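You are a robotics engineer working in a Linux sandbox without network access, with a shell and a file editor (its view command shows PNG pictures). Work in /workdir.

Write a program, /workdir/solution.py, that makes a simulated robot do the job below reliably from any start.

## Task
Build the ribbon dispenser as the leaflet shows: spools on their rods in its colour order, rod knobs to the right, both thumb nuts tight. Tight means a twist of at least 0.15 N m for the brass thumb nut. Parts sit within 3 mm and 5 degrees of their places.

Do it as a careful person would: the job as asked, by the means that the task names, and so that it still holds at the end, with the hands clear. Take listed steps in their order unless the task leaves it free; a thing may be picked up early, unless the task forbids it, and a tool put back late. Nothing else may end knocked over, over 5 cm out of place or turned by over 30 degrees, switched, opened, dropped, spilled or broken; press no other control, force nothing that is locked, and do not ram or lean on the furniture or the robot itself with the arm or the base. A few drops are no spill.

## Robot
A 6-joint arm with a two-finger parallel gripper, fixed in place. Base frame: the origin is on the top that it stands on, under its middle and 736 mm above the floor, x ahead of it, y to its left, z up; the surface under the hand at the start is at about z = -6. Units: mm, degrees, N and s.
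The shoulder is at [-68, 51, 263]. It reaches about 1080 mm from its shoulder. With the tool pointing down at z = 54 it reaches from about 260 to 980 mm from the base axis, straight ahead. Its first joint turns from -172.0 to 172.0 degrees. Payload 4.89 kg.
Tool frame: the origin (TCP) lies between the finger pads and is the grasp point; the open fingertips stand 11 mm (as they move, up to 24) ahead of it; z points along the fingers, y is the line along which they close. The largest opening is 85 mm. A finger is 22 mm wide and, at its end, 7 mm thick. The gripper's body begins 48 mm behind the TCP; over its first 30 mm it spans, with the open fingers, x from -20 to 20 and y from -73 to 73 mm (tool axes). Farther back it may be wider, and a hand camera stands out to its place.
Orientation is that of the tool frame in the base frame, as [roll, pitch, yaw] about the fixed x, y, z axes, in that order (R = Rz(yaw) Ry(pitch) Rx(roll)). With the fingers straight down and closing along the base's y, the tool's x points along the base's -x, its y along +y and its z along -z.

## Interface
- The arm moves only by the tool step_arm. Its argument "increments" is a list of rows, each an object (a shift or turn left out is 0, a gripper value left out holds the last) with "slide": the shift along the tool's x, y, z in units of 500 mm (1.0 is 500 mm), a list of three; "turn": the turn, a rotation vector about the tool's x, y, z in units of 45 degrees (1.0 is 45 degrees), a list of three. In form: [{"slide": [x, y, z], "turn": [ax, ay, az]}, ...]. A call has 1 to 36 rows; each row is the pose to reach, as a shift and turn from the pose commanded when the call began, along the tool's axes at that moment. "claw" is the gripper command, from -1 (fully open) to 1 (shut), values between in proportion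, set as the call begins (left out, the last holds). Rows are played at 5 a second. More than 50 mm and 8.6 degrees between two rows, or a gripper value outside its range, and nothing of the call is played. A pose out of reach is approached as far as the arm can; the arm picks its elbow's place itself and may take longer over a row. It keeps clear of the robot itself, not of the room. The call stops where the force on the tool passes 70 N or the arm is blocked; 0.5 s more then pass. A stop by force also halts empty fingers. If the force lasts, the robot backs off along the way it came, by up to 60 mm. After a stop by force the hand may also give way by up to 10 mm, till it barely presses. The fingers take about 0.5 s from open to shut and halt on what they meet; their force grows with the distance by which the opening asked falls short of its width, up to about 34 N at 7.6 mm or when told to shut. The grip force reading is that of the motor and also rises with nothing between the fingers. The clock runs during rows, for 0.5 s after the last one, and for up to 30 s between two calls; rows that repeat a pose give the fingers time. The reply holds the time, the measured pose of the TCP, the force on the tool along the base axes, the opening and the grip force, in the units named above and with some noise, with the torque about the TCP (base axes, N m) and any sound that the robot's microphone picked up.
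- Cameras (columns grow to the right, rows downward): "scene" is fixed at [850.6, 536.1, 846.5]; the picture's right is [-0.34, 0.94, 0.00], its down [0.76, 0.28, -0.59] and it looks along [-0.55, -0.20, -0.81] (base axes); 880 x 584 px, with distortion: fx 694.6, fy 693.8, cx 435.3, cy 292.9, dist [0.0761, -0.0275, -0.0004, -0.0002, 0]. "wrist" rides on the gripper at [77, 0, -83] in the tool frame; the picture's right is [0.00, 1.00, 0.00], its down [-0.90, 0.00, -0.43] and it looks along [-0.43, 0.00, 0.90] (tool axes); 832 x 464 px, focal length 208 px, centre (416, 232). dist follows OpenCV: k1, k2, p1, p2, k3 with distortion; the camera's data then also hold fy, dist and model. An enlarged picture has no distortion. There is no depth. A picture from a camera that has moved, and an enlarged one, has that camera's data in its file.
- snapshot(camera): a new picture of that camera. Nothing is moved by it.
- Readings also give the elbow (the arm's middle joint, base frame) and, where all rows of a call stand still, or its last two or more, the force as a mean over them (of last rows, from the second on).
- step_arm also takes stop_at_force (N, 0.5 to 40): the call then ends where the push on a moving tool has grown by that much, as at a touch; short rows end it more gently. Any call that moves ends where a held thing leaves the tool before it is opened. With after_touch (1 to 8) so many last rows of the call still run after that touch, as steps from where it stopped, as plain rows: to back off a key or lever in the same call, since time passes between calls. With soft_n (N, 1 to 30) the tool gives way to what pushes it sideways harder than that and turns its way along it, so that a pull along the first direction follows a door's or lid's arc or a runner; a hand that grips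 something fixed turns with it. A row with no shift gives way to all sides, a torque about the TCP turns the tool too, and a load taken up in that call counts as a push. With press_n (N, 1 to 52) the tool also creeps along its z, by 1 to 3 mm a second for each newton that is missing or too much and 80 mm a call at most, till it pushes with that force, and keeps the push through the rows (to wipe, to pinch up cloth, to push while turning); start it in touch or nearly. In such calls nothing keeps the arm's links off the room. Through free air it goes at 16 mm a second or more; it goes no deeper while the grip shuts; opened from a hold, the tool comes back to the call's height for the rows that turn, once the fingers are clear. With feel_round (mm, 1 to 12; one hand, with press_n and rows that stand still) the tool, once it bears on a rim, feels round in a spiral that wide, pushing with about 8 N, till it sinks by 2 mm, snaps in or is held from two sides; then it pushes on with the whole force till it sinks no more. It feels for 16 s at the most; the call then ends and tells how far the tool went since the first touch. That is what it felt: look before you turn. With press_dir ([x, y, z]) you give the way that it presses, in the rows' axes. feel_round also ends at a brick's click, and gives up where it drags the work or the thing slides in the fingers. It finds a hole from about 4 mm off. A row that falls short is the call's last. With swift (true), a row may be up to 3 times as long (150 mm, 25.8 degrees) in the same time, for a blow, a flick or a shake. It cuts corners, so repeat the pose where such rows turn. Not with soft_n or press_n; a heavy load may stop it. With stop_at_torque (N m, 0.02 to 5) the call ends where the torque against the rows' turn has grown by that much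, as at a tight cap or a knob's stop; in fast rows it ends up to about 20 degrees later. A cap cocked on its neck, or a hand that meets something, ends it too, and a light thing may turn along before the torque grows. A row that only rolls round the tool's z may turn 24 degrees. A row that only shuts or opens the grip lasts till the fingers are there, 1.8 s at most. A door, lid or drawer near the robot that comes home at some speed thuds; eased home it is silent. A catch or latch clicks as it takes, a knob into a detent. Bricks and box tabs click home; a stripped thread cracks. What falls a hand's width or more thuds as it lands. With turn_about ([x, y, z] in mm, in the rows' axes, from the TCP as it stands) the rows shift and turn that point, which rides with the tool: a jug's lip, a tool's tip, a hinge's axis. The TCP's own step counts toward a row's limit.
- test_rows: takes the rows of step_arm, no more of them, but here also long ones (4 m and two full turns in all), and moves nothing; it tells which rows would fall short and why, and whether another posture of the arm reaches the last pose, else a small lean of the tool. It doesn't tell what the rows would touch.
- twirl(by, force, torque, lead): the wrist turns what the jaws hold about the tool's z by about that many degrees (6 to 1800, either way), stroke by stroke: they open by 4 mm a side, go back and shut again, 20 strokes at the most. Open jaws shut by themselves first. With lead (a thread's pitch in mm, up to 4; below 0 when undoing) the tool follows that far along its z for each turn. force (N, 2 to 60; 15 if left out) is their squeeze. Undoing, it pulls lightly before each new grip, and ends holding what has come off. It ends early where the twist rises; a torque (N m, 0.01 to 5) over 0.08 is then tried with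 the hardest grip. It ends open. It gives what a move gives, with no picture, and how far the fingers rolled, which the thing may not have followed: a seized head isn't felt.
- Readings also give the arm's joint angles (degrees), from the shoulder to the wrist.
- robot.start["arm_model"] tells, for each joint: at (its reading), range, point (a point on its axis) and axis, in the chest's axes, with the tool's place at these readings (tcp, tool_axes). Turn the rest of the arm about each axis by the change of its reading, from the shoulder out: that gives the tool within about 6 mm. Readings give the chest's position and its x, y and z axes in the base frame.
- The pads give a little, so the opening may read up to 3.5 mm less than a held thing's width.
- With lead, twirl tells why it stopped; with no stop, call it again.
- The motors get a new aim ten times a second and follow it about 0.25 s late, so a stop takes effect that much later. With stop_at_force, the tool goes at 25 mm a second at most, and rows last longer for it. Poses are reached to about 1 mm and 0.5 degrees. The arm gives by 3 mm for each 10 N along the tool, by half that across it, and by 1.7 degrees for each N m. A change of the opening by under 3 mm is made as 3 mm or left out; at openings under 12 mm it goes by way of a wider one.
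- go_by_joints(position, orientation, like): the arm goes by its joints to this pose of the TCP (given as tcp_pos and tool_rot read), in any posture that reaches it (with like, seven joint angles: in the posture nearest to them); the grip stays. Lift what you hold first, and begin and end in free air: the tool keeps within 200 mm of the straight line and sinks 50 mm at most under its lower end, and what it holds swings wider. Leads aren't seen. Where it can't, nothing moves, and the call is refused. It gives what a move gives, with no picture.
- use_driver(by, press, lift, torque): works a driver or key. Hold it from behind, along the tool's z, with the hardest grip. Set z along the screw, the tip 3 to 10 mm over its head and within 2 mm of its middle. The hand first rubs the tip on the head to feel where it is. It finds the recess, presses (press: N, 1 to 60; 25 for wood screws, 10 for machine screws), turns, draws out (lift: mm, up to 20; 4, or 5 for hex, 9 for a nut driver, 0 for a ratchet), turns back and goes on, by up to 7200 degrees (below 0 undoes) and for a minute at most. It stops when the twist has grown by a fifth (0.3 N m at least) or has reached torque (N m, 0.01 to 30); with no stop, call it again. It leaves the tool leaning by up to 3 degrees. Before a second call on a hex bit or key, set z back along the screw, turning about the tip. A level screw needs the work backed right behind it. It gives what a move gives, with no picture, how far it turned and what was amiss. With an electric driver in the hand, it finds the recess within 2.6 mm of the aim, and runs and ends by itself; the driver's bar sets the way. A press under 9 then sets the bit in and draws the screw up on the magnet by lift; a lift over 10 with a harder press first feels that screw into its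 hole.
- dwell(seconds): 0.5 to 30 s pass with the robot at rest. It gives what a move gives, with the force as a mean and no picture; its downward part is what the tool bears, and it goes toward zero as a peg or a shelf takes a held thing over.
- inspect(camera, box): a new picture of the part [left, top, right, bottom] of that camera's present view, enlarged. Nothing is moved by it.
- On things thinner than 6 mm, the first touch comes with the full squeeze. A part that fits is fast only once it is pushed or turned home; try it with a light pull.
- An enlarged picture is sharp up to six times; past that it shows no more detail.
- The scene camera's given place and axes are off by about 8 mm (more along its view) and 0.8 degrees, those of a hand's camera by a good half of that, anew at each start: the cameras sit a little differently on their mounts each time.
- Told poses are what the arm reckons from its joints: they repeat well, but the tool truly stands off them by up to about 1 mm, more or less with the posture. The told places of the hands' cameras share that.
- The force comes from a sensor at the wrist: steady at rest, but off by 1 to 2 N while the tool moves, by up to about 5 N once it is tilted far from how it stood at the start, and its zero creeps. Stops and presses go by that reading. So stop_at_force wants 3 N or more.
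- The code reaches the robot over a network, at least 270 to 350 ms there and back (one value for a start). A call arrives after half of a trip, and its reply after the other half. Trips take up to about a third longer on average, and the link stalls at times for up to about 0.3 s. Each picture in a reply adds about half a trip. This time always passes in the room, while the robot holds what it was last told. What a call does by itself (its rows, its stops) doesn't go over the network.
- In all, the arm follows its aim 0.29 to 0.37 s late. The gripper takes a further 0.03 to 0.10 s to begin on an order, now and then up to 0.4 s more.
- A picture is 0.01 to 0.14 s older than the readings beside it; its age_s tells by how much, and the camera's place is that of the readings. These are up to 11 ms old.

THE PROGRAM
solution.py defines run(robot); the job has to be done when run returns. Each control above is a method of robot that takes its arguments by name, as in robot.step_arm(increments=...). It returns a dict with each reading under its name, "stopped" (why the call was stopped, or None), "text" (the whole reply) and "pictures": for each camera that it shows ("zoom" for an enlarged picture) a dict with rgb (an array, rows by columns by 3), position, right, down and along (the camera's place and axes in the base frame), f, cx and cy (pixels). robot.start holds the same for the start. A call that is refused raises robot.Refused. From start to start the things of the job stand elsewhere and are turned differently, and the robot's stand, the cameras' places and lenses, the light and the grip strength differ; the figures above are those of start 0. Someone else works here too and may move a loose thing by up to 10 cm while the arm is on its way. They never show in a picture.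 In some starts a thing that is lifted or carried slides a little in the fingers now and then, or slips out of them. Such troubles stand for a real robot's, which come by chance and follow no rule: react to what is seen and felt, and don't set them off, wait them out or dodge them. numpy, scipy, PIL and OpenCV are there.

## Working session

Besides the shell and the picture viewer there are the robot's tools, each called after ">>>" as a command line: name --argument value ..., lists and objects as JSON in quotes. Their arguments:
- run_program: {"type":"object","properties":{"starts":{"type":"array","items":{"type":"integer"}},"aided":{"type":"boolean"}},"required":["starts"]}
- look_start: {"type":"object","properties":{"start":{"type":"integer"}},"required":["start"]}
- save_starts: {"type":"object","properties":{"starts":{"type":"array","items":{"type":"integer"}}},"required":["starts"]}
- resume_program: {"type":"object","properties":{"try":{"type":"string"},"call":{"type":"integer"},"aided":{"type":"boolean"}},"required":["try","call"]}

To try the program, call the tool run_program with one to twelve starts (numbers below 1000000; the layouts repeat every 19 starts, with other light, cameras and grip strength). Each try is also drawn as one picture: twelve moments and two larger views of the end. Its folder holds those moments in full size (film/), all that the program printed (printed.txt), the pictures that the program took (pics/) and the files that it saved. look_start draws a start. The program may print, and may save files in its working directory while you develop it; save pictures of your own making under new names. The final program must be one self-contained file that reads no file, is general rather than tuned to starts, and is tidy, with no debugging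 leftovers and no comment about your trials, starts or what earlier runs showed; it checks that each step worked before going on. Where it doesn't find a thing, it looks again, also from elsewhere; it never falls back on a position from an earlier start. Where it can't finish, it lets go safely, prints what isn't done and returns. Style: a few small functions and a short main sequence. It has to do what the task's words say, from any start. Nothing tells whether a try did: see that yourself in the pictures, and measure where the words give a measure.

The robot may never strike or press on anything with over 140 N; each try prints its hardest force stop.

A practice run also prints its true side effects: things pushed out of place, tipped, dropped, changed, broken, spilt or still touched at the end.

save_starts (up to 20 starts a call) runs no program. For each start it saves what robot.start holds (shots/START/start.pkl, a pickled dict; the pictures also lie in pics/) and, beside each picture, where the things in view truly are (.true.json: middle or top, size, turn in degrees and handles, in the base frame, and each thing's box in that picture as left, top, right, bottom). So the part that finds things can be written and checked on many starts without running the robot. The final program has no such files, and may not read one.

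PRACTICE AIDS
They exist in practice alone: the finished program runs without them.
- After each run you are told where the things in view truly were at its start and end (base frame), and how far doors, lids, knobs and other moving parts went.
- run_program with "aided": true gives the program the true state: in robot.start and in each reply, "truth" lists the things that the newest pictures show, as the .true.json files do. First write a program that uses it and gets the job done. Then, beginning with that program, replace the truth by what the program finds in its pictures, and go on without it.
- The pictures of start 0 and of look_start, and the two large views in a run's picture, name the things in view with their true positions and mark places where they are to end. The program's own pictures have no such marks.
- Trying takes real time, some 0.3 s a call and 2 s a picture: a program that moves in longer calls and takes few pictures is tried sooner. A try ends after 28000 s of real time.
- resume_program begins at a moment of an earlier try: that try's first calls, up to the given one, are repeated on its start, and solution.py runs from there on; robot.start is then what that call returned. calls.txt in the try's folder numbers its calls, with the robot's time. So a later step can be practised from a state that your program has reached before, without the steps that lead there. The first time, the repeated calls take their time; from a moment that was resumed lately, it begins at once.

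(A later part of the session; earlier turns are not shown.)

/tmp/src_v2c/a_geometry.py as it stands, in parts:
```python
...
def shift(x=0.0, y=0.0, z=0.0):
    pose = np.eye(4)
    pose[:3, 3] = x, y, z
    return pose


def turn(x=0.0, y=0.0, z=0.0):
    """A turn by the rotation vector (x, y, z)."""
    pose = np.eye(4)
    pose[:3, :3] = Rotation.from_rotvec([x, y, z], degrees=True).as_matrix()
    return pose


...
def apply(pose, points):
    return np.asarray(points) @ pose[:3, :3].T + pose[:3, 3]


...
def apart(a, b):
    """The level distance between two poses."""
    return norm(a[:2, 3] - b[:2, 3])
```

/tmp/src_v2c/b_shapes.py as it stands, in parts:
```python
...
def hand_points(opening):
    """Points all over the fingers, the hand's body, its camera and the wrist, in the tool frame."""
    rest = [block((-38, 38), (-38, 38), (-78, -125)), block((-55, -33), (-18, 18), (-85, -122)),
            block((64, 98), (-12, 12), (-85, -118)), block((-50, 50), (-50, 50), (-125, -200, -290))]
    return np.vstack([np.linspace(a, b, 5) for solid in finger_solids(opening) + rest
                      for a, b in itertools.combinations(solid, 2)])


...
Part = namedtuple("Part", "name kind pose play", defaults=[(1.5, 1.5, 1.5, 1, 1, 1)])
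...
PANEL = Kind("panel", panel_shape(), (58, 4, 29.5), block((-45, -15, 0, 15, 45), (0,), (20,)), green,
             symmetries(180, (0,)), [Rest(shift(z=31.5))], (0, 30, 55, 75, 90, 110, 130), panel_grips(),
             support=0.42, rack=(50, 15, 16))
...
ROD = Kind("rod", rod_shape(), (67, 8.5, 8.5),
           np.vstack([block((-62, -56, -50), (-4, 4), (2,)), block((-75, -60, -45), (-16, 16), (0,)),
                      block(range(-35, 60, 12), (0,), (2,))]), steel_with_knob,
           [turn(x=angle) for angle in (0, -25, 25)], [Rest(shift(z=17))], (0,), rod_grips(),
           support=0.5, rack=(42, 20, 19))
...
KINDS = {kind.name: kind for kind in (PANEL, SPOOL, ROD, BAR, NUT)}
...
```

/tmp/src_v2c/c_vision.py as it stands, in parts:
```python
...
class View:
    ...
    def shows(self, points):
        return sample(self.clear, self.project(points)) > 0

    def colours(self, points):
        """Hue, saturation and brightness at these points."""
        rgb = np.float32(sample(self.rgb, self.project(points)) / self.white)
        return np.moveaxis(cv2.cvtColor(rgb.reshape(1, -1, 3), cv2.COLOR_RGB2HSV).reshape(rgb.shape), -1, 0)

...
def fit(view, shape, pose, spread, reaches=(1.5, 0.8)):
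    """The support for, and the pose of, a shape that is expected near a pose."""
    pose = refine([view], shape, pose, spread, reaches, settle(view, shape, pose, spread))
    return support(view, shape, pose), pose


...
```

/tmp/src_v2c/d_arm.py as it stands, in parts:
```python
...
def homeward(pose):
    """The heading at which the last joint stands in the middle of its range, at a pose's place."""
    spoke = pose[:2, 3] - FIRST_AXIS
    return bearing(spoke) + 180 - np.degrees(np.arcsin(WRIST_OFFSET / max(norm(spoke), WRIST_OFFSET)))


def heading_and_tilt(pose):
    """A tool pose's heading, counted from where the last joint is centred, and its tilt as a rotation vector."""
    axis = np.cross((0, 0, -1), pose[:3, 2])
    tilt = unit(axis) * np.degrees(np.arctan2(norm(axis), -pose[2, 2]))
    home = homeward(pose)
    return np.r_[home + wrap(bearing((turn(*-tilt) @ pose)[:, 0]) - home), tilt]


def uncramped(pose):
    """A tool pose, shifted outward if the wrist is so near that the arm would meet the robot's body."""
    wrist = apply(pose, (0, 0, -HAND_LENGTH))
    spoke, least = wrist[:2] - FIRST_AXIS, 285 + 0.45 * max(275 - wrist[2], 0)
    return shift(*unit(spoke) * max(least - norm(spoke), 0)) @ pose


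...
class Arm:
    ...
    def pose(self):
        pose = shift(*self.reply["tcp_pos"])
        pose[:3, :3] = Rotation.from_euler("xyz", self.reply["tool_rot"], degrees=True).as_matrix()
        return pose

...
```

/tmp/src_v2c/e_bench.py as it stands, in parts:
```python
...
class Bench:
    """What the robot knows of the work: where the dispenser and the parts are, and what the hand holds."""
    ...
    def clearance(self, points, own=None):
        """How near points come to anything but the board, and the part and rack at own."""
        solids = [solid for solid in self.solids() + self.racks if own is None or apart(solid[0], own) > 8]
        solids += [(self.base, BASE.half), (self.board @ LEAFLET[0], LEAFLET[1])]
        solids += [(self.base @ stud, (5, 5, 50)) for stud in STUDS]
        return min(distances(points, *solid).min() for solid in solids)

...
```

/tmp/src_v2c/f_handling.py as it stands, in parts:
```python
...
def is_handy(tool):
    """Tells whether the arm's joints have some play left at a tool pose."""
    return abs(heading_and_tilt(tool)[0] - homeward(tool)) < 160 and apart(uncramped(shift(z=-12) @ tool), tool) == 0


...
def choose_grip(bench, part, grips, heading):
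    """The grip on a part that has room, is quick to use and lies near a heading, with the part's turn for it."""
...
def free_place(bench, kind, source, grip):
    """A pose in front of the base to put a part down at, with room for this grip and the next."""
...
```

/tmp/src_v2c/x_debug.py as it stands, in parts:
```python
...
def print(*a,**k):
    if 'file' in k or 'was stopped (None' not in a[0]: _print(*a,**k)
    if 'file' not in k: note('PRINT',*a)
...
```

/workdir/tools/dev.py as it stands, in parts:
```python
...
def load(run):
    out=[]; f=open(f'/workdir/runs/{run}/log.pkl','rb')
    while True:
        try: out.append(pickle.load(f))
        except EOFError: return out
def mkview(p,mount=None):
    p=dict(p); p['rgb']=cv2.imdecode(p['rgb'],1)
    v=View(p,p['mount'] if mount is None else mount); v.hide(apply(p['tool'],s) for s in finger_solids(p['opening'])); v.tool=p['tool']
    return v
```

```bash
cd /workdir && sed -n 300,330p runs/033_start10/debug.txt | cut -c1-170;  sed -n 503,575p runs/033_start10/debug.txt | cut -c1-170; grep "misfit<confirm" runs/033_start10/debug.txt | cut -c1-150 | head -12
```

```text
  EXAMINE v77 rod [127.  61.  15.] h120 [-0.2  0.   1. ] true [127.  60.  16.]t101 [200.  50.  17.]t90
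  FIT v79 misfit<confirm 0.95 [24.6 47.4 47.8] d [ 0.1 -0.4 -2.2  0.4 -0.4 -0. ] -true blue ribbo [-0.2  0.8  0. ] tilt 90
  PICK rod grip 1 [157.3   9.7  46. ] [125.4   7.6   5.4   0. ]
    #325 t718 travel<hover_over [157.6  10.  100.9] F [-1.2 -0.4  0.2] Tz 0.0 op 28.4 
  FIT v80 hover_over<pick 0.92 [126.9  60.9  14.3] d [ 0.2  0.2 -0.6 -0.   0.  -0.1] -true spool rod [-0.4  1.1 -1.4] tilt 101
    #327 t720 pick<pick [157.4   9.8  95.8] F [-1.7 -0.7  0.2] Tz -0.01 op 28.4 
    #328 t724 move_exactly<pick [157.1   9.3  45.2] F [-0.9 -1.3  1.1] Tz -0.02 op 28.4 
    #329 t726 grip<pick [156.7   9.8  45.3] F [-1.8 -0.7  0.4] Tz -0.03 op 16.8 
  FIT v81 pick<pick 0.83 [126.6  61.4  15.1] d [ 0.4 -0.2  0.9 -0.  -0.5 -0.2] -true spool rod [-0.8  0.6 -0.6] tilt 100
    #332 t731 carry<fit_rod [179.4  47.7 109.9] F [-1.  -0.9 -0.7] Tz -0.02 op 16.8 
  FIT v82 look_at_held<carry 0.99 [122.8  47.7  74.5] d [-0. -0. -0.  0.  0.  0.] -true spool rod [-0.5 -0.3 -1.3] tilt 105
  FIT v82 look_at_held<carry 0.99 [122.9  47.7  74.3] d [ 0.  -0.   0.   0.  -0.2 -0. ] -true spool rod [-0.4 -0.3 -1.5] tilt 105
  FIT v83 look_at_base<fit_rod 0.88 [-0.6  0.1 24.8] d [-0.7  0.3 -0.2  0.   0.   0.3] -true dispenser  [-0.2  0.5  0.1] tilt 0
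    #335 t735 feed<thread [169.9  48.6 108.7] F [-0.1 -0.9  0.2] Tz -0.03 op 16.8 
    #336 t737 feed<thread [159.5  48.8 105.4] F [-0.6 -0.7  0.1] Tz -0.02 op 16.8 
    #337 t739 feed<thread [153.4  48.6 104. ] F [-0.4 -0.9 -0.5] Tz -0.01 op 16.8 
    #338 t741 feed<thread [147.6  48.6 103.3] F [ 0.4 -0.9 -0.5] Tz -0.01 op 16.8 
    #339 t743 feed<thread [147.   48.7  92.2] F [-0.5 -0.5  0.1] Tz 0.0 op 16.8 
    #340 t746 feed<thread [137.7  48.9  87.3] F [ 0.1 -1.1  0. ] Tz -0.03 op 16.8 
    #341 t748 feed<thread [132.5  48.1  83.7] F [ 2.8 -0.9 -0.4] Tz -0.02 op 16.8 
    #342 t749 feed<thread [132.4  48.1  84. ] F [ 1.5 -0.3 -0.9] Tz -0.01 op 16.8 STOP
    #343 t751 feed<thread [137.8  48.4  88.1] F [-0.1 -0.7 -0.7] Tz -0.01 op 16.8 
    #344 t753 feed<thread [132.2  48.2  84.7] F [1.8 0.1 0.2] Tz -0.09 op 16.8 
    #345 t755 feed<thread [132.1  48.3  84.9] F [ 1.1 -0.2 -0.5] Tz -0.04 op 16.8 STOP
    #346 t757 feed<thread [138.1  48.2  86.1] F [-0.3 -0.5 -0.8] Tz -0.02 op 16.8 
    #347 t759 feed<thread [132.7  48.5  82.6] F [ 0.6 -0.2  0.2] Tz -0.01 op 16.8 STOP
    #348 t761 feed<thread [146.9  49.7  92.5] F [-1.  -0.9 -0.1] Tz 0.0 op 16.8 
    #349 t764 feed<thread [137.4  49.6  88. ] F [-0.7 -0.8 -0.7] Tz 0.03 op 16.8 
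    #350 t766 feed<thread [132.4  49.5  83.3] F [ 0.7 -1.   0.1] Tz -0.01 op 16.8 STOP
    #351 t769 feed<thread [146.6  47.6  92. ] F [-1.5 -0.6  0.1] Tz -0.01 op 16.8 
    #352 t771 feed<thread [137.8  47.5  87.9] F [-0.6 -0.4  0. ] Tz 0.0 op 16.8 
  EXAMINE v126 rod [159.  33.  22.] h120 [ 0.1 -0.   1. ] true [ 5. 52. 53.]t90 [158.  32.  17.]t90
  FIT v128 misfit<confirm 0.87 [23.3 -7.2 48.4] d [ 0.  -1.1  0.1  0.1 -0.2  0. ] -true yellow rib [0.3 1.3 0.6] tilt 90
  PICK rod grip 0 [191.4 -23.5  30.4] [124.6  20.4  14.1   0. ]
    #536 t1153 travel<hover_over [191.4 -23.5  85.6] F [-2.9 -0.6 -0.7] Tz -0.14 op 31.6 
  FIT v129 hover_over<pick 0.59 [159.2  33.2  21.4] d [-0.2 -0.1 -0.3 -0.  -0.2 -0.3] -true spool rod [1.2 1.2 4.7] tilt 90
    #538 t1155 pick<pick [191.3 -23.4  80. ] F [-3.  -0.  -1.1] Tz -0.13 op 31.6 
    #539 t1159 move_exactly<pick [191.6 -23.5  29.9] F [-1.6 -0.9 -0.1] Tz -0.1 op 31.6 
    #540 t1160 grip<pick [191.6 -23.6  29.9] F [-1.8 -1.   0.1] Tz -0.11 op 16.8 
  FIT v130 pick<pick 0.54 [159.2  33.1  21.3] d [-0.1  0.6 -0.1  0.  -0.   0.3] -true spool rod [0.1 0.2 4.5] tilt 90
    #543 t1166 carry<fit_rod [182.3  -7.4 104.9] F [-0.7 -0.  -0.5] Tz 0.01 op 16.8 
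  FIT v131 look_at_held<carry 0.93 [123.7  -7.8  74.7] d [ 0.   0.2  0.   0.   0.  -0. ] -true spool rod [-2.7  0.6  3.9] tilt 110
  FIT v131 look_at_held<carry 0.93 [124.4  -7.8  73.6] d [-0.1  0.2 -0.   0.  -1.1 -0. ] -true spool rod [-2.   0.6  2.8] tilt 110
  FIT v132 look_at_base<fit_rod 0.95 [ 0.4  4.4 24.9] d [-0.5 -0.3 -0.1  0.   0.   0.2] -true dispenser  [-0.7 -0.1  0.1] tilt 0
    #546 t1170 feed<thread [174.1  -7.4 103.8] F [-0.8 -0.  -0.7] Tz 0.01 op 16.8 
    #547 t1172 feed<thread [163.5  -7.7 100.7] F [ 0.8 -0.5  0.2] Tz 0.0 op 16.8 STOP
    #548 t1174 feed<thread [173.9  -7.2 104.4] F [-1.1 -0.3  0.2] Tz 0.0 op 16.8 
    #549 t1177 feed<thread [163.7  -7.4 102. ] F [ 1.4  0.3 -0.2] Tz 0.01 op 16.8 STOP
    #550 t1179 feed<thread [173.2  -7.4 102.6] F [-1.2  0.  -0.9] Tz 0.0 op 16.8 
    #551 t1182 feed<thread [163.6  -6.8  99. ] F [1.2 0.1 1. ] Tz 0.01 op 16.8 
    #552 t1183 feed<thread [163.2  -6.9  99.5] F [ 1.1  0.1 -0.1] Tz 0.03 op 16.8 STOP
    #553 t1186 feed<thread [173.2  -6.4 102.7] F [-1.6  0.1 -0.2] Tz 0.0 op 16.8 
    #554 t1188 feed<thread [164.1  -6.8 100. ] F [ 0.8 -0.4 -0.3] Tz 0.03 op 16.8 STOP
    #555 t1190 feed<thread [173.4  -8.2 103.4] F [-1.1  0.2 -0.6] Tz -0.02 op 16.8 
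    #556 t1192 feed<thread [163.7  -8.8 100.8] F [ 1.1  0.  -0.5] Tz 0.0 op 16.8 STOP
    #557 t1195 feed<thread [173.7  -7.1 105.7] F [-0.8  0.1 -0.1] Tz 0.03 op 16.8 
    #558 t1197 feed<thread [163.   -7.3 103.1] F [2.4 0.1 0.6] Tz 0.01 op 16.5 
    #559 t1199 feed<thread [162.6  -7.2 103.3] F [2.7 0.1 0.6] Tz 0.06 op 16.5 STOP
    #560 t1201 feed<thread [173.6  -7.3 100. ] F [-1.   0.1  0.1] Tz 0.0 op 16.5 
    #561 t1203 feed<thread [163.6  -7.3  98. ] F [2.1 0.1 0.8] Tz 0.01 op 16.5 
    #562 t1205 feed<thread [163.4  -7.4  98.5] F [ 1.  -0.3  0.3] Tz 0.01 op 16.5 STOP
    #563 t1206 feed<thread [162.8  -7.5  99.4] F [ 2.3 -0.3 -0.7] Tz 0.09 op 16.5 
    #564 t1208 feed<thread [173.2  -7.2 102.3] F [-1.4  0.2 -0.2] Tz 0.01 op 16.5 
PRINT rod of the pink spool's row: the rod catches.
    #566 t1214 carry<put_down [192.  -23.2  50.6] F [-2.8 -0.8 -1.1] Tz -0.14 op 16.5 
  FIT v133 look_at_held<carry 0.89 [159.6  33.7  42.1] d [-0.   0.4  0.   0.   0.   0. ] -true spool rod [-0.5  0.8  4.4] tilt 90
  FIT v133 look_at_held<carry 0.91 [160.   33.1  40. ] d [-0.7  0.4  0.4  0.  -1.4  0. ] -true spool rod [-0.1  0.2  2.2] tilt 90
    #568 t1216 move_exactly<guide [191.4 -24.   50.6] F [-2.8 -0.7 -0.9] Tz -0.13 op 16.5 
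    #569 t1220 lower<insert [191.4 -23.8  30. ] F [-2.4 -1.6  0.2] Tz -0.15 op 16.5 STOP
    #570 t1222 grip<release [191.4 -23.7  30. ] F [-2.6 -1.6  0. ] Tz -0.16 op 30.4 
    #571 t1224 release<put_down [203.8 -46.3  84.6] F [-3.1  0.2 -1.7] Tz -0.16 op 30.4 
STEP fit_rod -13 9 call 571
    #573 t1230 travel<look_down [251.2  35.  241.9] F [-0.7  0.1 -0.2] Tz -0.02 op 84.7 
  SURVEY v134 bar[255  56] nut[  28 -119] rod[163  33]
    #576 t1236 travel<look_down [209.1  34.1 173.3] F [-0.4 -0.1  0.6] Tz 0.02 op 84.7 
    #579 t1240 travel<look_down [266.   35.4 145. ] F [-0.3 -0.8  0. ] Tz -0.08 op 84.7 
  EXAMINE v135 rod [159.  33.  16.] h120 [-0. -0.  1.] true [11. 52. 53.]t90 [159.  32.  17.]t90
  FIT v137 misfit<confirm 0.91 [22.5 -7.4 48.2] d [ 0.  -1.1  0.4  0.1 -0.2 -0. ] -true yellow rib [0.5 0.9 0.4] tilt 90
  PICK rod grip 0 [190.7 -23.   30.7] [124.6  16.3  11.2   0. ]
    #583 t1253 travel<hover_over [190.3 -23.2  85.8] F [-2.8 -0.6 -0.7] Tz -0.11 op 32.5 
  FIT v138 hover_over<pick 0.85 [158.6  33.2  15.4] d [ 0.5  0.2 -0.9  0.  -0.2  0. ] -true spool rod [-0.4  1.3 -1.3] tilt 90
    #585 t1255 pick<pick [189.9 -22.6  79.6] F [-1.2 -1.3 -0.9] Tz -0.04 op 32.5 
    #586 t1259 move_exactly<pick [190.4 -22.5  29.8] F [-2.2 -0.7  0. ] Tz -0.1 op 32.5 
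    #587 t1260 grip<pick [190.4 -22.5  30. ] F [-2.  -0.9 -0.4] Tz -0.09 op 16.5 
  FIT v139 pick<pick 0.84 [158.5  33.4  15.5] d [ 0.3  0.1  0.1 -0.  -0.2 -0.1] -true spool rod [-0.5  1.5 -1.2] tilt 90
    #590 t1267 carry<fit_rod [181.3  -7.8 105.2] F [-1.2  0.3 -0.2] Tz 0.01 op 16.5 
  FIT v140 look_at_held<carry 0.97 [123.1  -7.9  74.3] d [ 0.   0.1  0.  -0.  -0.  -0. ] -true spool rod [-0.3  0.2 -2.5] tilt 105
  FIT v140 look_at_held<carry 0.98 [123.2  -7.9  74.5] d [ 0.1  0.1 -0.5 -0.  -0.3 -0. ] -true spool rod [-0.2  0.2 -2.3] tilt 105
  FIT v141 look_at_base<fit_rod 0.79 [ 0.2  4.3 24.9] d [-0.2 -0.  -0.1  0.   0.  -0. ] -true dispenser  [-0.9 -0.2  0.1] tilt 0
    #593 t1270 feed<thread [173.7  -7.8 104.2] F [-0.7  0.5  0. ] Tz 0.02 op 16.5 
    #594 t1273 feed<thread [162.9  -7.8 100.3] F [-0.5  0.1 -0.5] Tz 0.0 op 16.5 
    #595 t1275 feed<thread [155.7  -7.7  99. ] F [-0.8  0.9 -0.4] Tz 0.02 op 16.5 
    #596 t1276 feed<thread [151.   -7.8  99.8] F [2.4 0.6 0.2] Tz 0.02 op 16.5 
    #597 t1278 feed<thread [152.1  -8.   96.2] F [ 0.6 -0.5 -0.5] Tz -0.01 op 16.5 STOP
    #598 t1280 feed<thread [155.6  -8.1 101.2] F [-0.8 -0.8 -1.1] Tz -0.01 op 16.5 
    #599 t1282 feed<thread [151.   -7.8 101.1] F [-0.5  0.1 -1.1] Tz -0.01 op 16.5 STOP
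    #600 t1284 feed<thread [162.1  -8.1  99.8] F [-1.7  0.1 -0.2] Tz 0.01 op 16.5 
    #601 t1287 feed<thread [156.1  -8.   97.7] F [-1.1  0.5  0.1] Tz 0.02 op 16.5 
    #602 t1288 feed<thread [150.6  -7.8  97.4] F [-0.3  0.7 -0.9] Tz 0.01 op 16.5 
    #603 t1291 feed<thread [149.2  -8.   85.4] F [-1.2  0.4  0.2] Tz 0.04 op 16.5 
    #604 t1293 feed<thread [140.2  -7.8  82.2] F [-0.6  0.6  0.2] Tz 0.03 op 16.5 
    #605 t1295 feed<thread [133.1  -8.   77.2] F [-0.9 -0.6  0. ] Tz -0.02 op 16.5 
    #606 t1298 feed<thread [118.9  -8.9  74.5] F [-1.  -0.3 -1. ] Tz -0.04 op 16.5 
    #607 t1300 feed<thread [111.5  -7.4  71.2] F [-0.2 -0.1 -0.6] Tz 0.0 op 16.5 
  FIT v13 misfit<confirm 0.81 [40.9 16.7 37.6] d [ 0.3  0.3 -0.  -0.1 -0.  -0.2] -true green side [-0.3  0.7 -0.1] tilt 0
  FIT v26 misfit<confirm 0.81 [-40.   16.6  37.6] d [ 0.3  0.1  0.  -0.2  0.2  0.2] -true green side [ 0.1  0.5 -0.2] tilt 0
  FIT v40 misfit<confirm 1.00 [-24.4  46.   48.2] d [-0.   0.8  0.3 -0.   0.1  0. ] -true teal ribbo [-0.9  0.2  0.4] tilt 90
  FIT v54 misfit<confirm 1.00 [-2.9 45.9 48.3] d [-0.   0.9  1.6 -0.1  0.4  0. ] -true purple rib [-1.5 -0.   0.6] tilt 90
  FIT v63 misfit<confirm 0.99 [21.7 47.1 48.3] d [-0.  -0.1  1.   0.   0.2  0. ] -true blue ribbo [-0.1  0.2  0.5] tilt 90
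  FIT v70 misfit<confirm 0.93 [22.7 47.6 48.3] d [-0.  -0.7 -0.1  0.  -0.3 -0. ] -true blue ribbo [0.9 0.7 0.5] tilt 90
  FIT v79 misfit<confirm 0.95 [24.6 47.4 47.8] d [ 0.1 -0.4 -2.2  0.4 -0.4 -0. ] -true blue ribbo [-0.2  0.8  0. ] tilt 90
  FIT v84 misfit<confirm 0.77 [ 3.1 46.8 52.8] d [ 0.8  0.4 -0.   0.   0.3 -0.2] -true spool rod [-0.6  0.4  0.1] tilt 90
  FIT v102 misfit<confirm 1.00 [-23.5  -9.6  47.7] d [-0.   1.2  0.2 -0.1  0.2 -0. ] -true pink ribbo [-0.2 -0.1 -0. ] tilt 90
  FIT v112 misfit<confirm 0.97 [-2.3 -7.9 48.4] d [ 0.  -0.7  1.4  0.1  0.3 -0. ] -true red ribbon [-1.3 -0.5  0.6] tilt 90
  FIT v121 misfit<confirm 0.97 [20.9 -7.8 48.2] d [ 0.  -0.4  2.5  0.1  0.3  0. ] -true yellow rib [-2.1  0.6  0.5] tilt 90
  FIT v128 misfit<confirm 0.87 [23.3 -7.2 48.4] d [ 0.  -1.1  0.1  0.1 -0.2  0. ] -true yellow rib [0.3 1.3 0.6] tilt 90
```

```bash
cd /workdir && for r in runs/02[4-9]_* runs/03*; do [ -f $r/debug.txt ] && echo $r $(grep "look_at_held<carry.*spool rod" $r/debug.txt | awk 'NR%2==1' | sed 's/.*-true spool rod//' | tr '\n' ' ' | cut -c1-120) "|" $(grep "feed<thread.*STOP" $r/debug.txt | sed 's/.*thread \[ *\([-0-9.]*\).*/\1/' | head -12| tr '\n' ' '); done; sed -n 331,372p runs/033_start10/debug.txt | cut -c1-150
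```

```text
runs/024_start12 [-1.6 0.3 2.2] tilt 108 [-0.3 -0.1 0.1] tilt 105 |
runs/024_start7 [-0. -0.8 0.1] tilt 105 [-0.2 0. 0.5] tilt 105 |
runs/027_start12 |
runs/028_start16 [ 0.8 0.3 -0.5] tilt 104 [ 0.7 0.1 -0.1] tilt 105 |
runs/028_start8 [-0.6 0.6 -0.1] tilt 105 [ 0.1 -0.2 0.2] tilt 105 |
runs/029_start8 |
runs/030_start8 |
runs/031_start0 [-0.3 -0.3 0.3] tilt 105 [-0. -0.5 -0.3] tilt 105 |
runs/031_start10 |
runs/031_start4 |
runs/031_start6 |
runs/032_start1 [ 0.4 0.1 -0.1] tilt 105 [ 0.8 -0.5 -0.6] tilt 105 |
runs/032_start3 [-0.2 0. -0.5] tilt 105 [ 0.1 -1. -0.2] tilt 105 |
runs/033_start0 [ 0.1 -0.8 1.4] tilt 108 | 164.4 164.4 165.3 164.8 164.9
runs/033_start10 [-0.7 0.5 -1.6] tilt 105 [-0.5 0.6 -3.7] tilt 98 [-0.5 -0.3 -1.3] tilt 105 [-2.7 0.6 3.9] tilt 110 [-0.5 0.8 | 133.5 132.9 132.8 132.7 132.8 132.5 133.2 132.4 132.1 132.7 132.4 132.9
runs/033_start4 |
runs/033_start6 [ 0.4 0.1 -0.6] tilt 105 [-1.1 0.6 -9.7] tilt 84 [ 0.7 -0.1 0.1] tilt 105 [ 0.4 -0.1 -0.2] tilt 105 | 95.5 95.2
    #353 t774 feed<thread [132.9  47.3  83.8] F [ 1.  -0.3  0. ] Tz -0.03 op 16.8 STOP
    #354 t776 feed<thread [146.7  48.7  94. ] F [-0.5 -0.2 -0.7] Tz 0.01 op 16.8 
    #355 t778 feed<thread [137.6  48.2  90.4] F [-0.7 -0.6  0. ] Tz 0.0 op 16.8 
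    #356 t780 feed<thread [132.  49.  86.] F [ 2.1 -0.7  0.3] Tz -0.01 op 16.8 
    #357 t782 feed<thread [131.8  48.8  86.4] F [ 1.1 -0.5 -1.2] Tz -0.03 op 16.8 STOP
    #358 t784 feed<thread [137.2  48.4  84.8] F [-0.8 -0.2  0.1] Tz 0.01 op 16.8 
    #359 t786 feed<thread [131.9  48.   80.3] F [-0.4 -1.3 -0.5] Tz -0.04 op 16.8 
    #360 t789 feed<thread [116.6  48.5  77.8] F [-0.2 -0.5 -0.8] Tz 0.0 op 16.8 
    #361 t791 feed<thread [109.7  48.   75.1] F [ 0.1 -0.3 -1.1] Tz -0.02 op 16.8 
    #362 t793 feed<thread [99.5 48.4 71.2] F [-0.3 -1.4 -0.8] Tz -0.05 op 16.8 
    #363 t797 feed<thread [64.3 47.2 71. ] F [ 0.3 -0.6 -0.4] Tz -0.09 op 16.8 
    #364 t798 fit_rod [64.1 47.5 70.9] F [-0.2 -0.7  0.2] Tz -0.09 op 16.8 STOP
    #365 t800 nudge<fit_rod [67.3 47.4 70.9] F [-0.9 -0.4 -0.9] Tz -0.04 op 16.8 
    #366 t802 grip<release [67.3 47.3 70.8] F [-0.9 -0.5 -0.4] Tz -0.04 op 24.4 
    #367 t805 release<fit_rod [ 87.9  47.6 127.7] F [-0.8 -0.4 -0.4] Tz -0.04 op 24.4 
  FIT v84 misfit<confirm 0.77 [ 3.1 46.8 52.8] d [ 0.8  0.4 -0.   0.   0.3 -0.2] -true spool rod [-0.6  0.4  0.1] tilt 90
    #369 t808 travel<centre_row [ 88.9  48.3 123. ] F [ 0.  -0.9  0.7] Tz -0.04 op 31.6 
  FIT v85 look_at_base<centre_row 0.88 [-0.9  0.2 24.9] d [-0.3  0.1 -0.1  0.   0.  -0.2] -true dispenser  [-0.5  0.6  0.1] tilt 0
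  FIT v86 misfit<centre_row 0.79 [-23.6  46.6  51.4] d [-0.  -0.4  1.1  0.1  0.4 -0. ] -true teal ribbo [-0.2 -0.1 -0.3] tilt 90
  FIT v87 misfit<centre_row 0.84 [22.  47.2 51.5] d [-0.1 -0.2 -0.3  0.   0.1  0. ] -true blue ribbo [ 1.2  0.2 -0.3] tilt 90
  FIT v88 misfit<centre_row 0.81 [ 3.1 46.7 52.9] d [0.7 0.5 0.  0.  0.1 0. ] -true spool rod [-0.6  0.3  0.2] tilt 90
STEP fit_spool pink -13 6 call 369
    #375 t815 travel<look_down [-142.3  -88.3  241.2] F [ 0.1  0.3 -1. ] Tz 0.0 op 85.3 
  SURVEY v89 pink[-230  -60] nut[ -77 -129]
  PICK pink grip 1 [-225.3  -65.    25.5] [138.2  30.   33.6   0. ]
    #379 t824 travel<hover_over [-225.2  -64.9   80.3] F [-3.5 -1.7 -1.2] Tz -0.36 op 68.4 
  FIT v90 hover_over<pick 1.00 [-229.9  -60.5   11.5] d [ 0.4 -0.   0.3 -0.2  0.3  0. ] -true pink ribbo [-0.4  0.2  0.8] tilt 0
    #381 t827 pick<pick [-225.8  -65.7   75.7] F [-3.5 -1.3 -0.9] Tz -0.37 op 68.4 
    #382 t830 move_exactly<pick [-225.8  -66.    25.8] F [-3.2 -1.9 -1.5] Tz -0.36 op 68.4 
    #383 t832 grip<pick [-225.7  -66.1   25.9] F [-3.2 -1.9 -1.7] Tz -0.38 op 50.8 
  FIT v91 pick<pick 0.99 [-230.1  -60.4   11.4] d [ 0.2 -0.2 -0.1  0.   0.   0. ] -true pink ribbo [-0.6  0.4  0.7] tilt 0
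    #386 t839 carry<put_down [-160.1 -135.8   54.2] F [ 1.7 -0.1  0.9] Tz -0.24 op 50.8 
  FIT v92 look_at_held<carry 0.46 [-159.7 -150.2   47.2] d [-0.   0.2  0.   0.  -0.   0. ] -true pink ribbo [ 0.4  0.9 -0.6] tilt 86
  FIT v92 look_at_held<carry 1.00 [-160.6 -150.    48.3] d [-1.6 -0.7 -1.2  0.   3.2  0. ] -true pink ribbo [-0.5  1.1  0.6] tilt 86
    #388 t841 move_exactly<guide [-159.2 -134.7   52.1] F [ 2.  -0.7  1.2] Tz -0.27 op 50.8 
    #389 t843 move_exactly<guide [-160.1 -135.5   51.9] F [ 2.2 -0.7  1.5] Tz -0.28 op 50.8 
    #390 t846 lower<insert [-159.9 -135.9   31.5] F [ 1.7 -0.7  2.3] Tz -0.22 op 50.8 STOP
    #391 t848 grip<release [-159.9 -135.9   31.5] F [ 1.3 -0.7  1.7] Tz -0.19 op 64.7 
    #392 t851 release<put_down [-160.1  -91.    71.7] F [ 2.6 -0.1  1.1] Tz -0.34 op 64.7 
  PICK pink grip 0 [-160.  -150.    40.5] [95.  0. -0.  0.]
    #394 t855 travel<hover_over [-159.5 -149.6   95.5] F [-0.6 -0.5  0.5] Tz 0.02 op 71.6 
  FIT v93 hover_over<pick 0.99 [-161.8 -150.8   26. ] d [ 0.   1.8 -0.8  0.1  0.   0. ] -true pink ribbo [0.3 0.2 0.2] tilt 90
```

```bash
cd /workdir && cat > tools/fake.py <<'E'
exec(open('/workdir/tools/dev.py').read())
class FA:
    def can_reach(s,*a): return True
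def fake(run,call):
    L=load(run); s=[p for p in L if p.get('state')==call][0]
    b=Bench.__new__(Bench); up=lambda L:[Part(n,KINDS[k],p,pl) for n,k,p,pl in L]
    b.board,b.base,b.loose,b.built,b.racks,b.lost=s['board'],s['base'],up(s['loose']),up(s['built']),s['racks'],s['lost']; b.arm=FA(); b.failed_grips=[]; b.held=None
    return b,L
E
python3 - <<'E'
exec(open('tools/fake.py').read())
b,L=fake('033_start4',50)
P=[p for p in L if 'rgb' in p]; b.overview=mkview(P[14])
part=Part('panel',PANEL,b.lost['panel']); Wf=inv(b.board)
print([(p.name,(Wf@p.pose)[:3,3]) for p in b.loose]); print([((Wf@r[0])[:3,3],r[1]) for r in b.racks])
for i,grip in enumerate(PANEL.grips):
    hand = np.vstack([hand_points(grip.opening), hand_points(grip.width + 2)])
    for twin in PANEL.twins:
        tool=part.pose@twin@grip.tool; pts=apply(tool,hand)
        print(i,tool[2,2].round(2),(pts[:,2].min()-b.board[2,3]).round(1),b.clearance(pts,part.pose).round(1),is_handy(tool),heading_and_tilt(tool)[0]-homeward(tool),apart(uncramped(shift(z=-12) @ tool), tool))
g,t=choose_grip(b,part,PANEL.grips,270); print([g is x for x in PANEL.grips])
print(free_place(b,PANEL,part.pose@t,g))
E
```

```text
[('nut', array([ -27.7, -134.9,    7.5])), ('nut', array([ -78.67, -167.75,    7.5 ])), ('blue', array([-149.57,  -90.4 ,   11.1 ])), ('panel', array([-199.64,   60.  ,   31.5 ])), ('pink', array([-229.51,  -59.57,   10.95])), ('teal', array([-147.54, -191.95,   11.59])), ('yellow', array([ 104.53, -165.2 ,   11.68])), ('purple', array([139.53, -74.92,  11.99])), ('red', array([235.4 , -75.09,  11.03])), ('bar', array([255.09,  54.87,  16.5 ])), ('rod', array([199.48,  50.62,  17.  ])), ('rod', array([141.78,  50.74,  17.  ]))]
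[(array([-199.8 ,   60.19,    0.  ]), (50, 15, 16)), (array([-144.85,   59.43,    0.  ]), (50, 15, 16)), (array([-88.39, -14.43,   0.  ]), (42, 20, 19)), (array([255.09,  54.87,   0.  ]), (42, 20, 19)), (array([199.48,  50.62,   0.  ]), (42, 20, 19)), (array([141.78,  50.74,   0.  ]), (42, 20, 19))]
0 0.0 -35.7 -13.0 False 77.19105431364798 172.6106018054414
0 0.0 -35.7 -13.0 False -102.80894568635196 172.61060180544152
1 0.01 -36.2 -31.7 True 29.254952500660295 0.0
1 -0.0 -34.8 -14.3 False -54.25368419396841 234.64443509516047
2 -0.7 17.5 -89.5 True 76.77568311176196 0.0
2 0.7 -238.4 -17.8 False 78.80544937509154 124.43541033524244
3 -1.0 17.5 1.1 True 77.62168257122048 0.0
3 1.0 -287.8 -5.7 False 109.9337764259659 100.61833927517394
4 0.0 -36.1 -13.7 False 70.51715151632376 127.4338265310483
4 0.0 -35.3 -10.8 False -95.42896994379598 216.48421540051308
5 0.01 -36.5 -49.9 True 24.783239886423274 0.0
5 -0.0 -34.5 -7.8 False -49.035390932406926 234.1020539926915
6 -1.0 17.2 0.4 True 73.61196972717539 0.0
6 1.0 -287.5 -17.7 False 114.17222600901508 114.80704475283805
7 -1.0 17.8 -1.0 True 81.8587983708536 0.0
7 1.0 -288.1 -5.4 False 105.92244607378666 84.85961417374695
[False, False, False, True, False, False, False, False]Traceback (most recent call last):
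  File "<stdin>", line 12, in <module>
  File "/workdir/src/f_handling.py", line 58, in free_place
    return best_reachable(bench.arm, choices)
  File "/workdir/src/f_handling.py", line 19, in best_reachable
    raise Trouble("there is no room for the hand")
Trouble: there is no room for the hand
```

```bash
cd /workdir && grep SURVEY runs/033_start4/debug.txt | head -4; grep -h SURVEY runs/03[23]_*/debug.txt | grep -o "\(bar\|rod\)\[[^]]*\]" | sed 's/\[ */ /;s/\]//' | awk '{print $1, int($2/20)*20, int($3/20)*20}' | sort | uniq -c; python3 - <<'E'
import json,glob
for s in (0,3,4):
    for c in ('scene','wrist'):
        for t in json.load(open(f'/workdir/shots/{s}/pics/000_{c}.true.json'))['things']:
            if 'board' in t['name']: print(s,t)
E
ls runs/033_start4/film
```

```text
  SURVEY v5 purple[139 -76] red[235 -75] bar[255  55] yellow[ 106 -165] rod[199  51] rod[142  51]
  SURVEY v6 nut[ -28 -135] nut[ -79 -168] blue[-152  -91] teal[-147 -192] yellow[ 105 -165] purple[140 -75]
  SURVEY v7 blue[-150  -91] nut[ -27 -135] nut[ -79 -168] pink[-230  -60] teal[-148 -192] panel[-200   60] panel[-145   59] rod[-88 -14]
  SURVEY v8 pink[-230  -60] blue[-150  -90] panel[-200   60] panel[-145   60]
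      1 bar 120 -100
      1 bar 140 -60
     58 bar 240 40
      1 rod -80 0
      2 rod -80 20
      1 rod 0 140
     18 rod 120 60
      1 rod 140 20
     20 rod 140 40
      2 rod 160 20
      3 rod 160 200
     10 rod 180 40
      2 rod 200 -60
     22 rod 200 40
      1 rod 60 160
      2 rod 80 40
0 {'name': 'cream work board', 'centre': [339.0, 432.0, 5.0], 'size': [740.0, 340.0, 22.0], 'yaw': 42.0, 'tilt': 0, 'foot_top_z': [-6.0, 16.0], 'box': [293, 145, 747, 590]}
0 {'name': 'cream work board', 'centre': [339.0, 432.0, 5.0], 'size': [740.0, 340.0, 22.0], 'yaw': 42.0, 'tilt': 0, 'foot_top_z': [-6.0, 16.0], 'box': [133, 28, 499, 369]}
4 {'name': 'cream work board', 'centre': [246.0, 479.0, 5.0], 'size': [740.0, 340.0, 22.0], 'yaw': 52.0, 'tilt': 0, 'foot_top_z': [-6.0, 16.0], 'box': [199, 231, 816, 590]}
4 {'name': 'cream work board', 'centre': [246.0, 479.0, 5.0], 'size': [740.0, 340.0, 22.0], 'yaw': 52.0, 'tilt': 0, 'foot_top_z': [-6.0, 16.0], 'box': [256, 0, 759, 313]}
00_0s.png
01_24s.png
02_41s.png
03_54s.png
04_76s.png
05_92s.png
06_120s.png
07_149s.png
08_183s.png
09_212s.png
10_258s.png
11_291s.png
```

View /workdir/runs/033_start4/film.png

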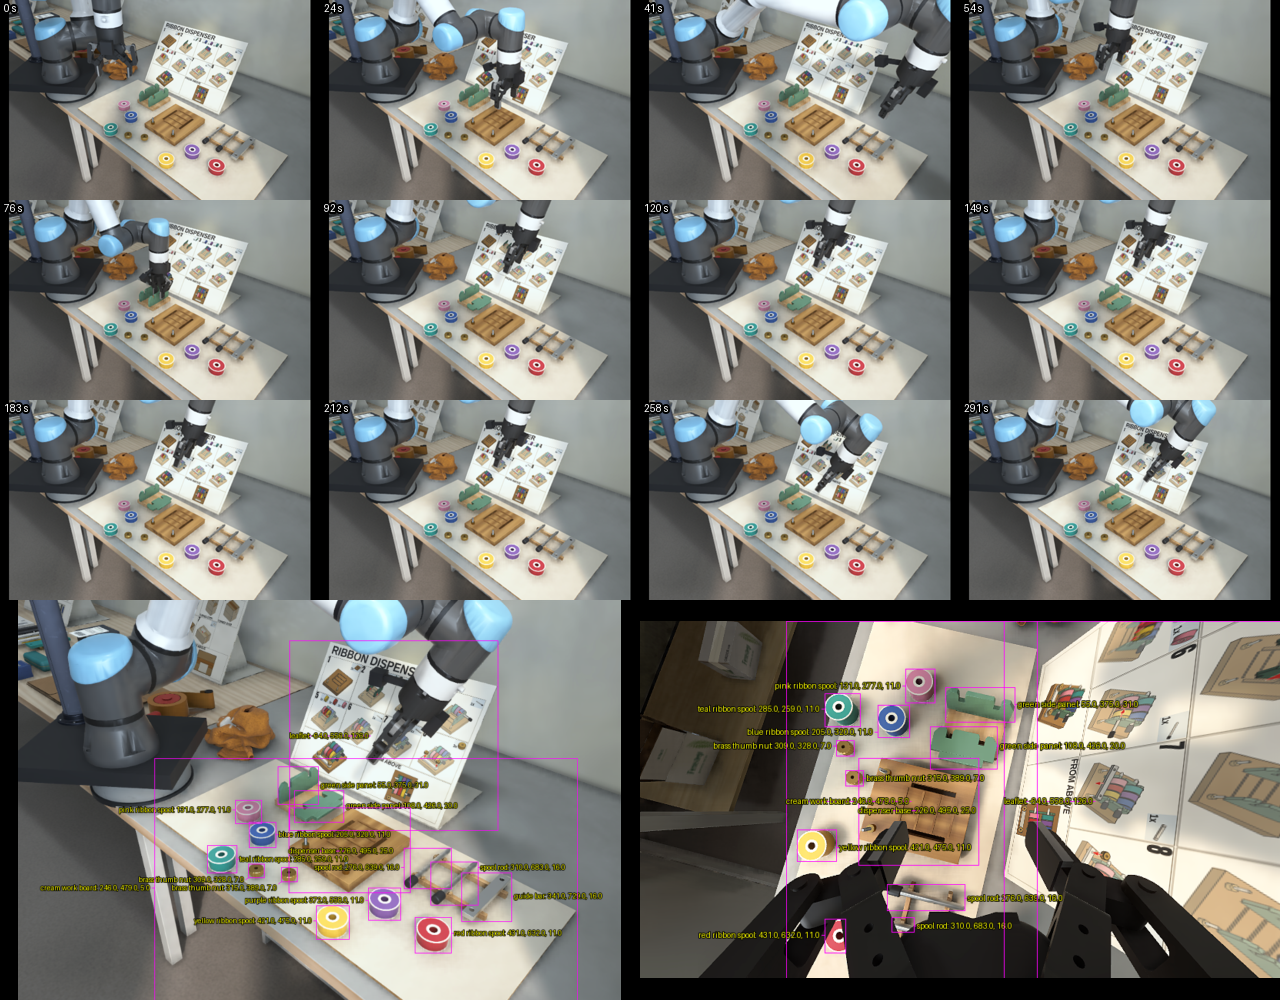

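```bash
cd /workdir && cat tools/surv.py tools/bench_survey.py; grep SURVEY runs/03[123]_*/debug.txt runs/028*/debug.txt | grep -E "rod\[ *(-[0-9]+ +-?[0-9]+|[0-9]+ +(1[0-9][0-9]|2[0-9][0-9]))\]" | sed 's/debug.txt: *SURVEY//' | cut -c1-200
```

```text
# surv.py run:view:name ... crops of survey finds
exec(open('/workdir/tools/dev.py').read())
ims=[]
for a in sys.argv[1:]:
    run,n,name=a.split(':'); p=[p for p in load(run) if 'rgb' in p][int(n)]
    v=mkview(p); T=p['board']
    ray=v.pose[:3,:3]@np.r_[((416,232)-v.centre)/v.focal,1]; g=v.pose[:3,3]+ray*(T[2,3]-v.pose[2,3])/ray[2]
    ps=[q for q in find_parts(v,g,180) if q.name==name]
    cs=[q.pose[:3,3] for q in ps] or [np.array(t['centre']) for t in p['truth'] if name in t['name']]
    im=np.pad(overlay(v,[(q.kind.shape,q.pose) for q in ps]),((120,120),(120,120),(0,0)))
    for q in ps: print(a,f"{support(v,q.kind.shape,q.pose):.2f}",between(T,q.pose).round().astype(int),v.colours(apply(q.pose,q.kind.spots))[2].astype(int) if name=='rod' else '')
    for c in cs:
        x,y=np.clip(v.project(c).astype(int),0,(831,463))+120; ims.append(im[y-100:y+100,x-120:x+120])
mont(ims,6)
# recall and false finds of find_parts on the survey pictures of aided runs
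exec(open('/workdir/tools/dev.py').read())
from multiprocessing import Pool
cv2.setNumThreads(1)
def short(n):
    for k in list(RIBBONS)+['panel','rod','bar','nut']:
        if k in n.split(): return k
def one(run):
    P=[p for p in load(run) if 'rgb' in p]; out=[]; sh={}
    for n,p in enumerate(P):
        if n<5 or not p.get('truth') or p['held'] is not None or p['tool'][2,3]-p['board'][2,3]<205: continue
        v=mkview(p); T=p['board']
        ray=v.pose[:3,:3]@np.r_[((416,232)-v.centre)/v.focal,1]; g=v.pose[:3,3]+ray*(T[2,3]-v.pose[2,3])/ray[2]
        off=lambda c: distances(np.r_[c[:2],T[2,3]],T,BASE.half)>0
        ps=[q for q in find_parts(v,g,180) if off(q.pose[:3,3])]
        tr=[(short(t['name']),np.array(t['centre'])) for t in p['truth'] if short(t['name']) and off(np.array(t['centre']))]
        for q in ps:
            s=support(v,q.kind.shape,q.pose)
            if not any(nm==q.name and norm(c-q.pose[:3,3])<5 for nm,c in tr): out.append(f"v{n} FALSE {q.name} {s:.2f} {between(T,q.pose)[:2].round()}")
            else: sh.setdefault(q.kind.name,[]).append(s)
        for nm,c in tr:
            if norm(c[:2]-g[:2])<140 and v.shows(c+unit(block(*[(-1,1)]*2,(0,)))*30).all() and not any(nm==q.name and norm(c-q.pose[:3,3])<5 for q in ps): out.append(f"v{n} MISS {nm} {apply(inv(T),c).round()}")
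    return run,out,sh
with Pool(2) as pool:
    tot={}
    for run,out,sh in pool.imap(one,sys.argv[1:]):
        print(run,'; '.join(out))
        for k in sh: tot.setdefault(k,[]).extend(sh[k])
    for k in tot: print(k,len(tot[k]),np.percentile(tot[k],[0,5,50]))
runs/031_start4/ v177 blue[-150  -90] nut[ -78 -168] pink[-230  -59] nut[ -28 -134] teal[-148 -191] rod[-88  69]
runs/033_start0/ v77 yellow[ 136 -160] bar[255  55] red[237 -77] rod[200  51] rod[160 209] rod[137  73]
runs/033_start0/ v137 bar[256  54] rod[ 78 166]
runs/033_start0/ v255 bar[255  55] rod[137  73] rod[160 208]
runs/033_start0/ v260 bar[255  55] rod[161 208] rod[137  74]
runs/033_start0/ v284 nut[ -11 -126] rod[  9 145]
runs/033_start4/ v7 blue[-150  -91] nut[ -27 -135] nut[ -79 -168] pink[-230  -60] teal[-148 -192] panel[-200   60] panel[-145   59] rod[-88 -14]
runs/033_start4/ v17 pink[-230  -59] teal[-148 -191] blue[-150  -91] panel[-200   60] rod[-85  37]
runs/033_start4/ v29 teal[-147 -191] blue[-150  -91] pink[-230  -60] panel[-200   60] rod[-85  38]
runs/028_start8/ v8 pink[-230  -60] blue[-152 -100] panel[-145   59] bar[-28 149] panel[-200   59] rod[-87 208]
```

```bash
cd /workdir && python3 tools/surv.py 033_start4:7:rod 033_start4:17:rod 033_start0:77:rod 033_start0:137:rod 033_start0:284:rod 033_start4:5:rod
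```

```text
033_start4:7:rod 0.53 [-88 -14  17   0   0 -92] [ 80  55  80  55  84  53 165 146 162 142 168 138  72  74  84  89  96  99 104 107]
033_start0:77:rod 0.64 [200  51  17   0   0  90] [ 73  27  64  30  54  30 109 129 100 111  84  79 216 222 222 238 230 205 179 163]
033_start0:77:rod 0.53 [160 209  17   0   0 -90] [114  68 116  71 117  73 243 100 243 102 241 105 109  99  76  62  65  78  94 117]
033_start0:77:rod 0.51 [137  73  17   0   0 145] [ 43  37  47  36  51  38  80  71 100  26 125  70  97 119 130 155 139 163 178 179]
033_start0:137:rod 0.60 [ 78 166  17   0   0 176] [ 71  84  73  87  81  87 230 137 235 133 239  71 101 111 121 123 130 132 139 142]
033_start0:284:rod 0.54 [  9 145  17   0   0   0] [ 86  98  84 100  96  90 164 151 164 136 157  72  94  81  85  70  57 137 212 213]
033_start4:5:rod 0.80 [199  51  17   0   0  90] [ 85  61  78  61  72  59 215 228 208 213 187 133 216 184 166 154 143 137 136 132]
033_start4:5:rod 0.60 [142  50  17   0   0  93] [ 83  68  78  65  73  59 224 230 210 229 192 181 209 150 132 138 158 171 161 151]
```

View /tmp/m.png

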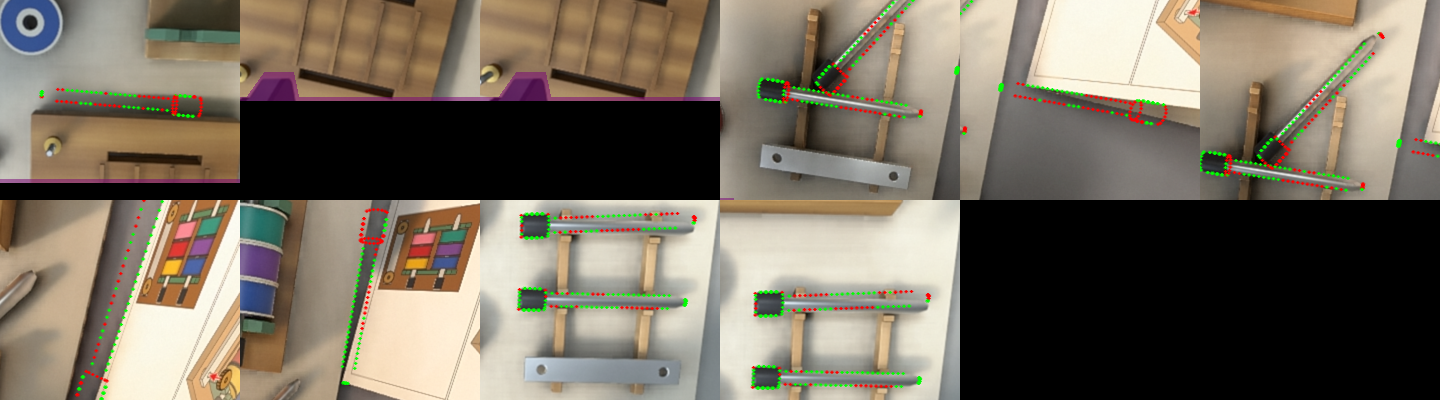

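```bash
cd /workdir && ls runs | tr '\n' ' '; cat > /tmp/rs.py <<'E'
exec(open('/workdir/tools/dev.py').read())
from multiprocessing import Pool
cv2.setNumThreads(1)
def one(run):
    try: P=[p for p in load(run) if isinstance(p,dict) and 'rgb' in p]
    except Exception as e: return run,None
    out=[]
    for n,p in enumerate(P):
        if n<5 or p.get('board') is None or p.get('held') is not None or p['tool'][2,3]-p['board'][2,3]<140 or 'mount' not in p: continue
        T=p['board']
        rods=[t for t in p.get('truth') or [] if 'rod' in t['name'] and t['centre'][2]-T[2,3]<25]
        if not rods: continue
        v=mkview(p)
        for t in rods:
            pose=shift(*t['centre'])@turn(z=t['yaw']-90)
            if not v.shows(apply(pose,ROD.spots)).all(): continue
            s,pose=fit(v,ROD.shape,pose,(1,.7,0,0,0,.5))
            b=v.colours(apply(pose,ROD.spots))[2]
            out.append((np.median(b[12:])/np.median(b[:6]),b[12:].max()/np.median(b[:6]),np.sort(b[:6])[4]/b[6:].max(),s))
        if len(out)>12: break
    return run,np.array(out)
with Pool(2) as pool:
    for run,o in pool.imap(one,sys.argv[1:]):
        if o is not None and len(o): print(run,len(o),'min',o.min(0),'max',o.max(0))
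E
python3 /tmp/rs.py $(ls runs | grep -E "^0(1[5-9]|2|3)")
```

```text
002_start1 003_start1 004_start1 005_start1 006_start1 007_start1 008_start1 009_start1 010_start1 011_start1 012_start1 013_start1 014_start1 015_start1 015_start11 015_start12 015_start16 015_start18 015_start5 015_start8 015_start9 016_start11 016_start13 016_start15 016_start16 016_start18 016_start2 016_start3 016_start5 017_start2 017_start3 018_start2 018_start3 018_start5 019_start12 019_start16 019_start3 019_start5 019_start7 019_start8 020_start12 020_start5 021_start12 022_start12 023_start12 024_start12 024_start7 025_start12 026_start12 027_start12 028_start16 028_start8 029_start8 030_start8 031_start0 031_start10 031_start4 031_start6 032_start1 032_start3 033_start0 033_start10 033_start4 033_start6 017_start2 11 min [2.47 3.15 0.23 0.74] max [3.9  5.55 0.34 0.91]
017_start3 11 min [2.45 3.38 0.25 0.71] max [3.18 5.79 0.34 0.93]
018_start2 11 min [2.38 2.62 0.16 0.57] max [7.14 7.93 0.35 0.93]
018_start3 7 min [2.52 3.46 0.2  0.67] max [5.6  6.95 0.34 0.89]
018_start5 13 min [2.49 2.76 0.11 0.56] max [ 9.85 10.2   0.32  0.89]
019_start12 10 min [1.61 2.72 0.26 0.61] max [2.64 4.02 0.31 0.81]
019_start16 7 min [2.6  3.54 0.14 0.67] max [8.97 9.09 0.31 0.9 ]
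019_start3 10 min [2.28 2.62 0.21 0.73] max [6.02 7.4  0.32 0.9 ]
019_start5 11 min [2.53 2.71 0.12 0.56] max [8.68 8.84 0.33 0.85]
019_start8 10 min [2.28 2.69 0.22 0.66] max [6.7  7.23 0.33 0.92]
021_start12 3 min [2.19 2.83 0.29 0.65] max [2.27 3.72 0.31 0.75]
022_start12 10 min [1.55 2.77 0.23 0.59] max [4.59 5.51 0.31 0.76]
024_start12 13 min [1.93 2.59 0.22 0.59] max [4.85 5.81 0.3  0.88]
024_start7 10 min [2.26 2.61 0.24 0.64] max [5.04 5.58 0.35 0.87]
028_start16 10 min [2.37 2.63 0.14 0.64] max [9.08 9.35 0.31 0.91]
028_start8 11 min [2.28 2.67 0.22 0.7 ] max [6.25 6.62 0.33 0.89]
029_start8 4 min [2.7  3.89 0.21 0.61] max [3.23 5.78 0.29 0.73]
031_start0 13 min [2.4  3.11 0.25 0.64] max [5.46 6.07 0.38 0.88]
031_start10 13 min [2.38 3.17 0.23 0.79] max [4.42 4.55 0.37 0.92]
031_start4 14 min [2.12 2.27 0.3  0.62] max [2.7  4.32 0.36 0.82]
031_start6 14 min [2.62 3.45 0.16 0.8 ] max [5.47 7.33 0.31 0.92]
032_start1 11 min [2.44 2.74 0.15 0.59] max [8.21 8.79 0.32 0.94]
032_start3 10 min [2.18 2.53 0.2  0.71] max [5.97 7.45 0.33 0.91]
033_start0 13 min [0.7  0.83 0.24 0.23] max [5.41 6.03 0.86 0.83]
033_start10 13 min [2.46 2.91 0.16 0.66] max [7.59 7.73 0.32 0.92]
033_start4 3 min [2.13 2.74 0.31 0.59] max [2.55 3.19 0.34 0.8 ]
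033_start6 13 min [2.73 3.51 0.11 0.68] max [10.83 12.36  0.27  0.91]
```

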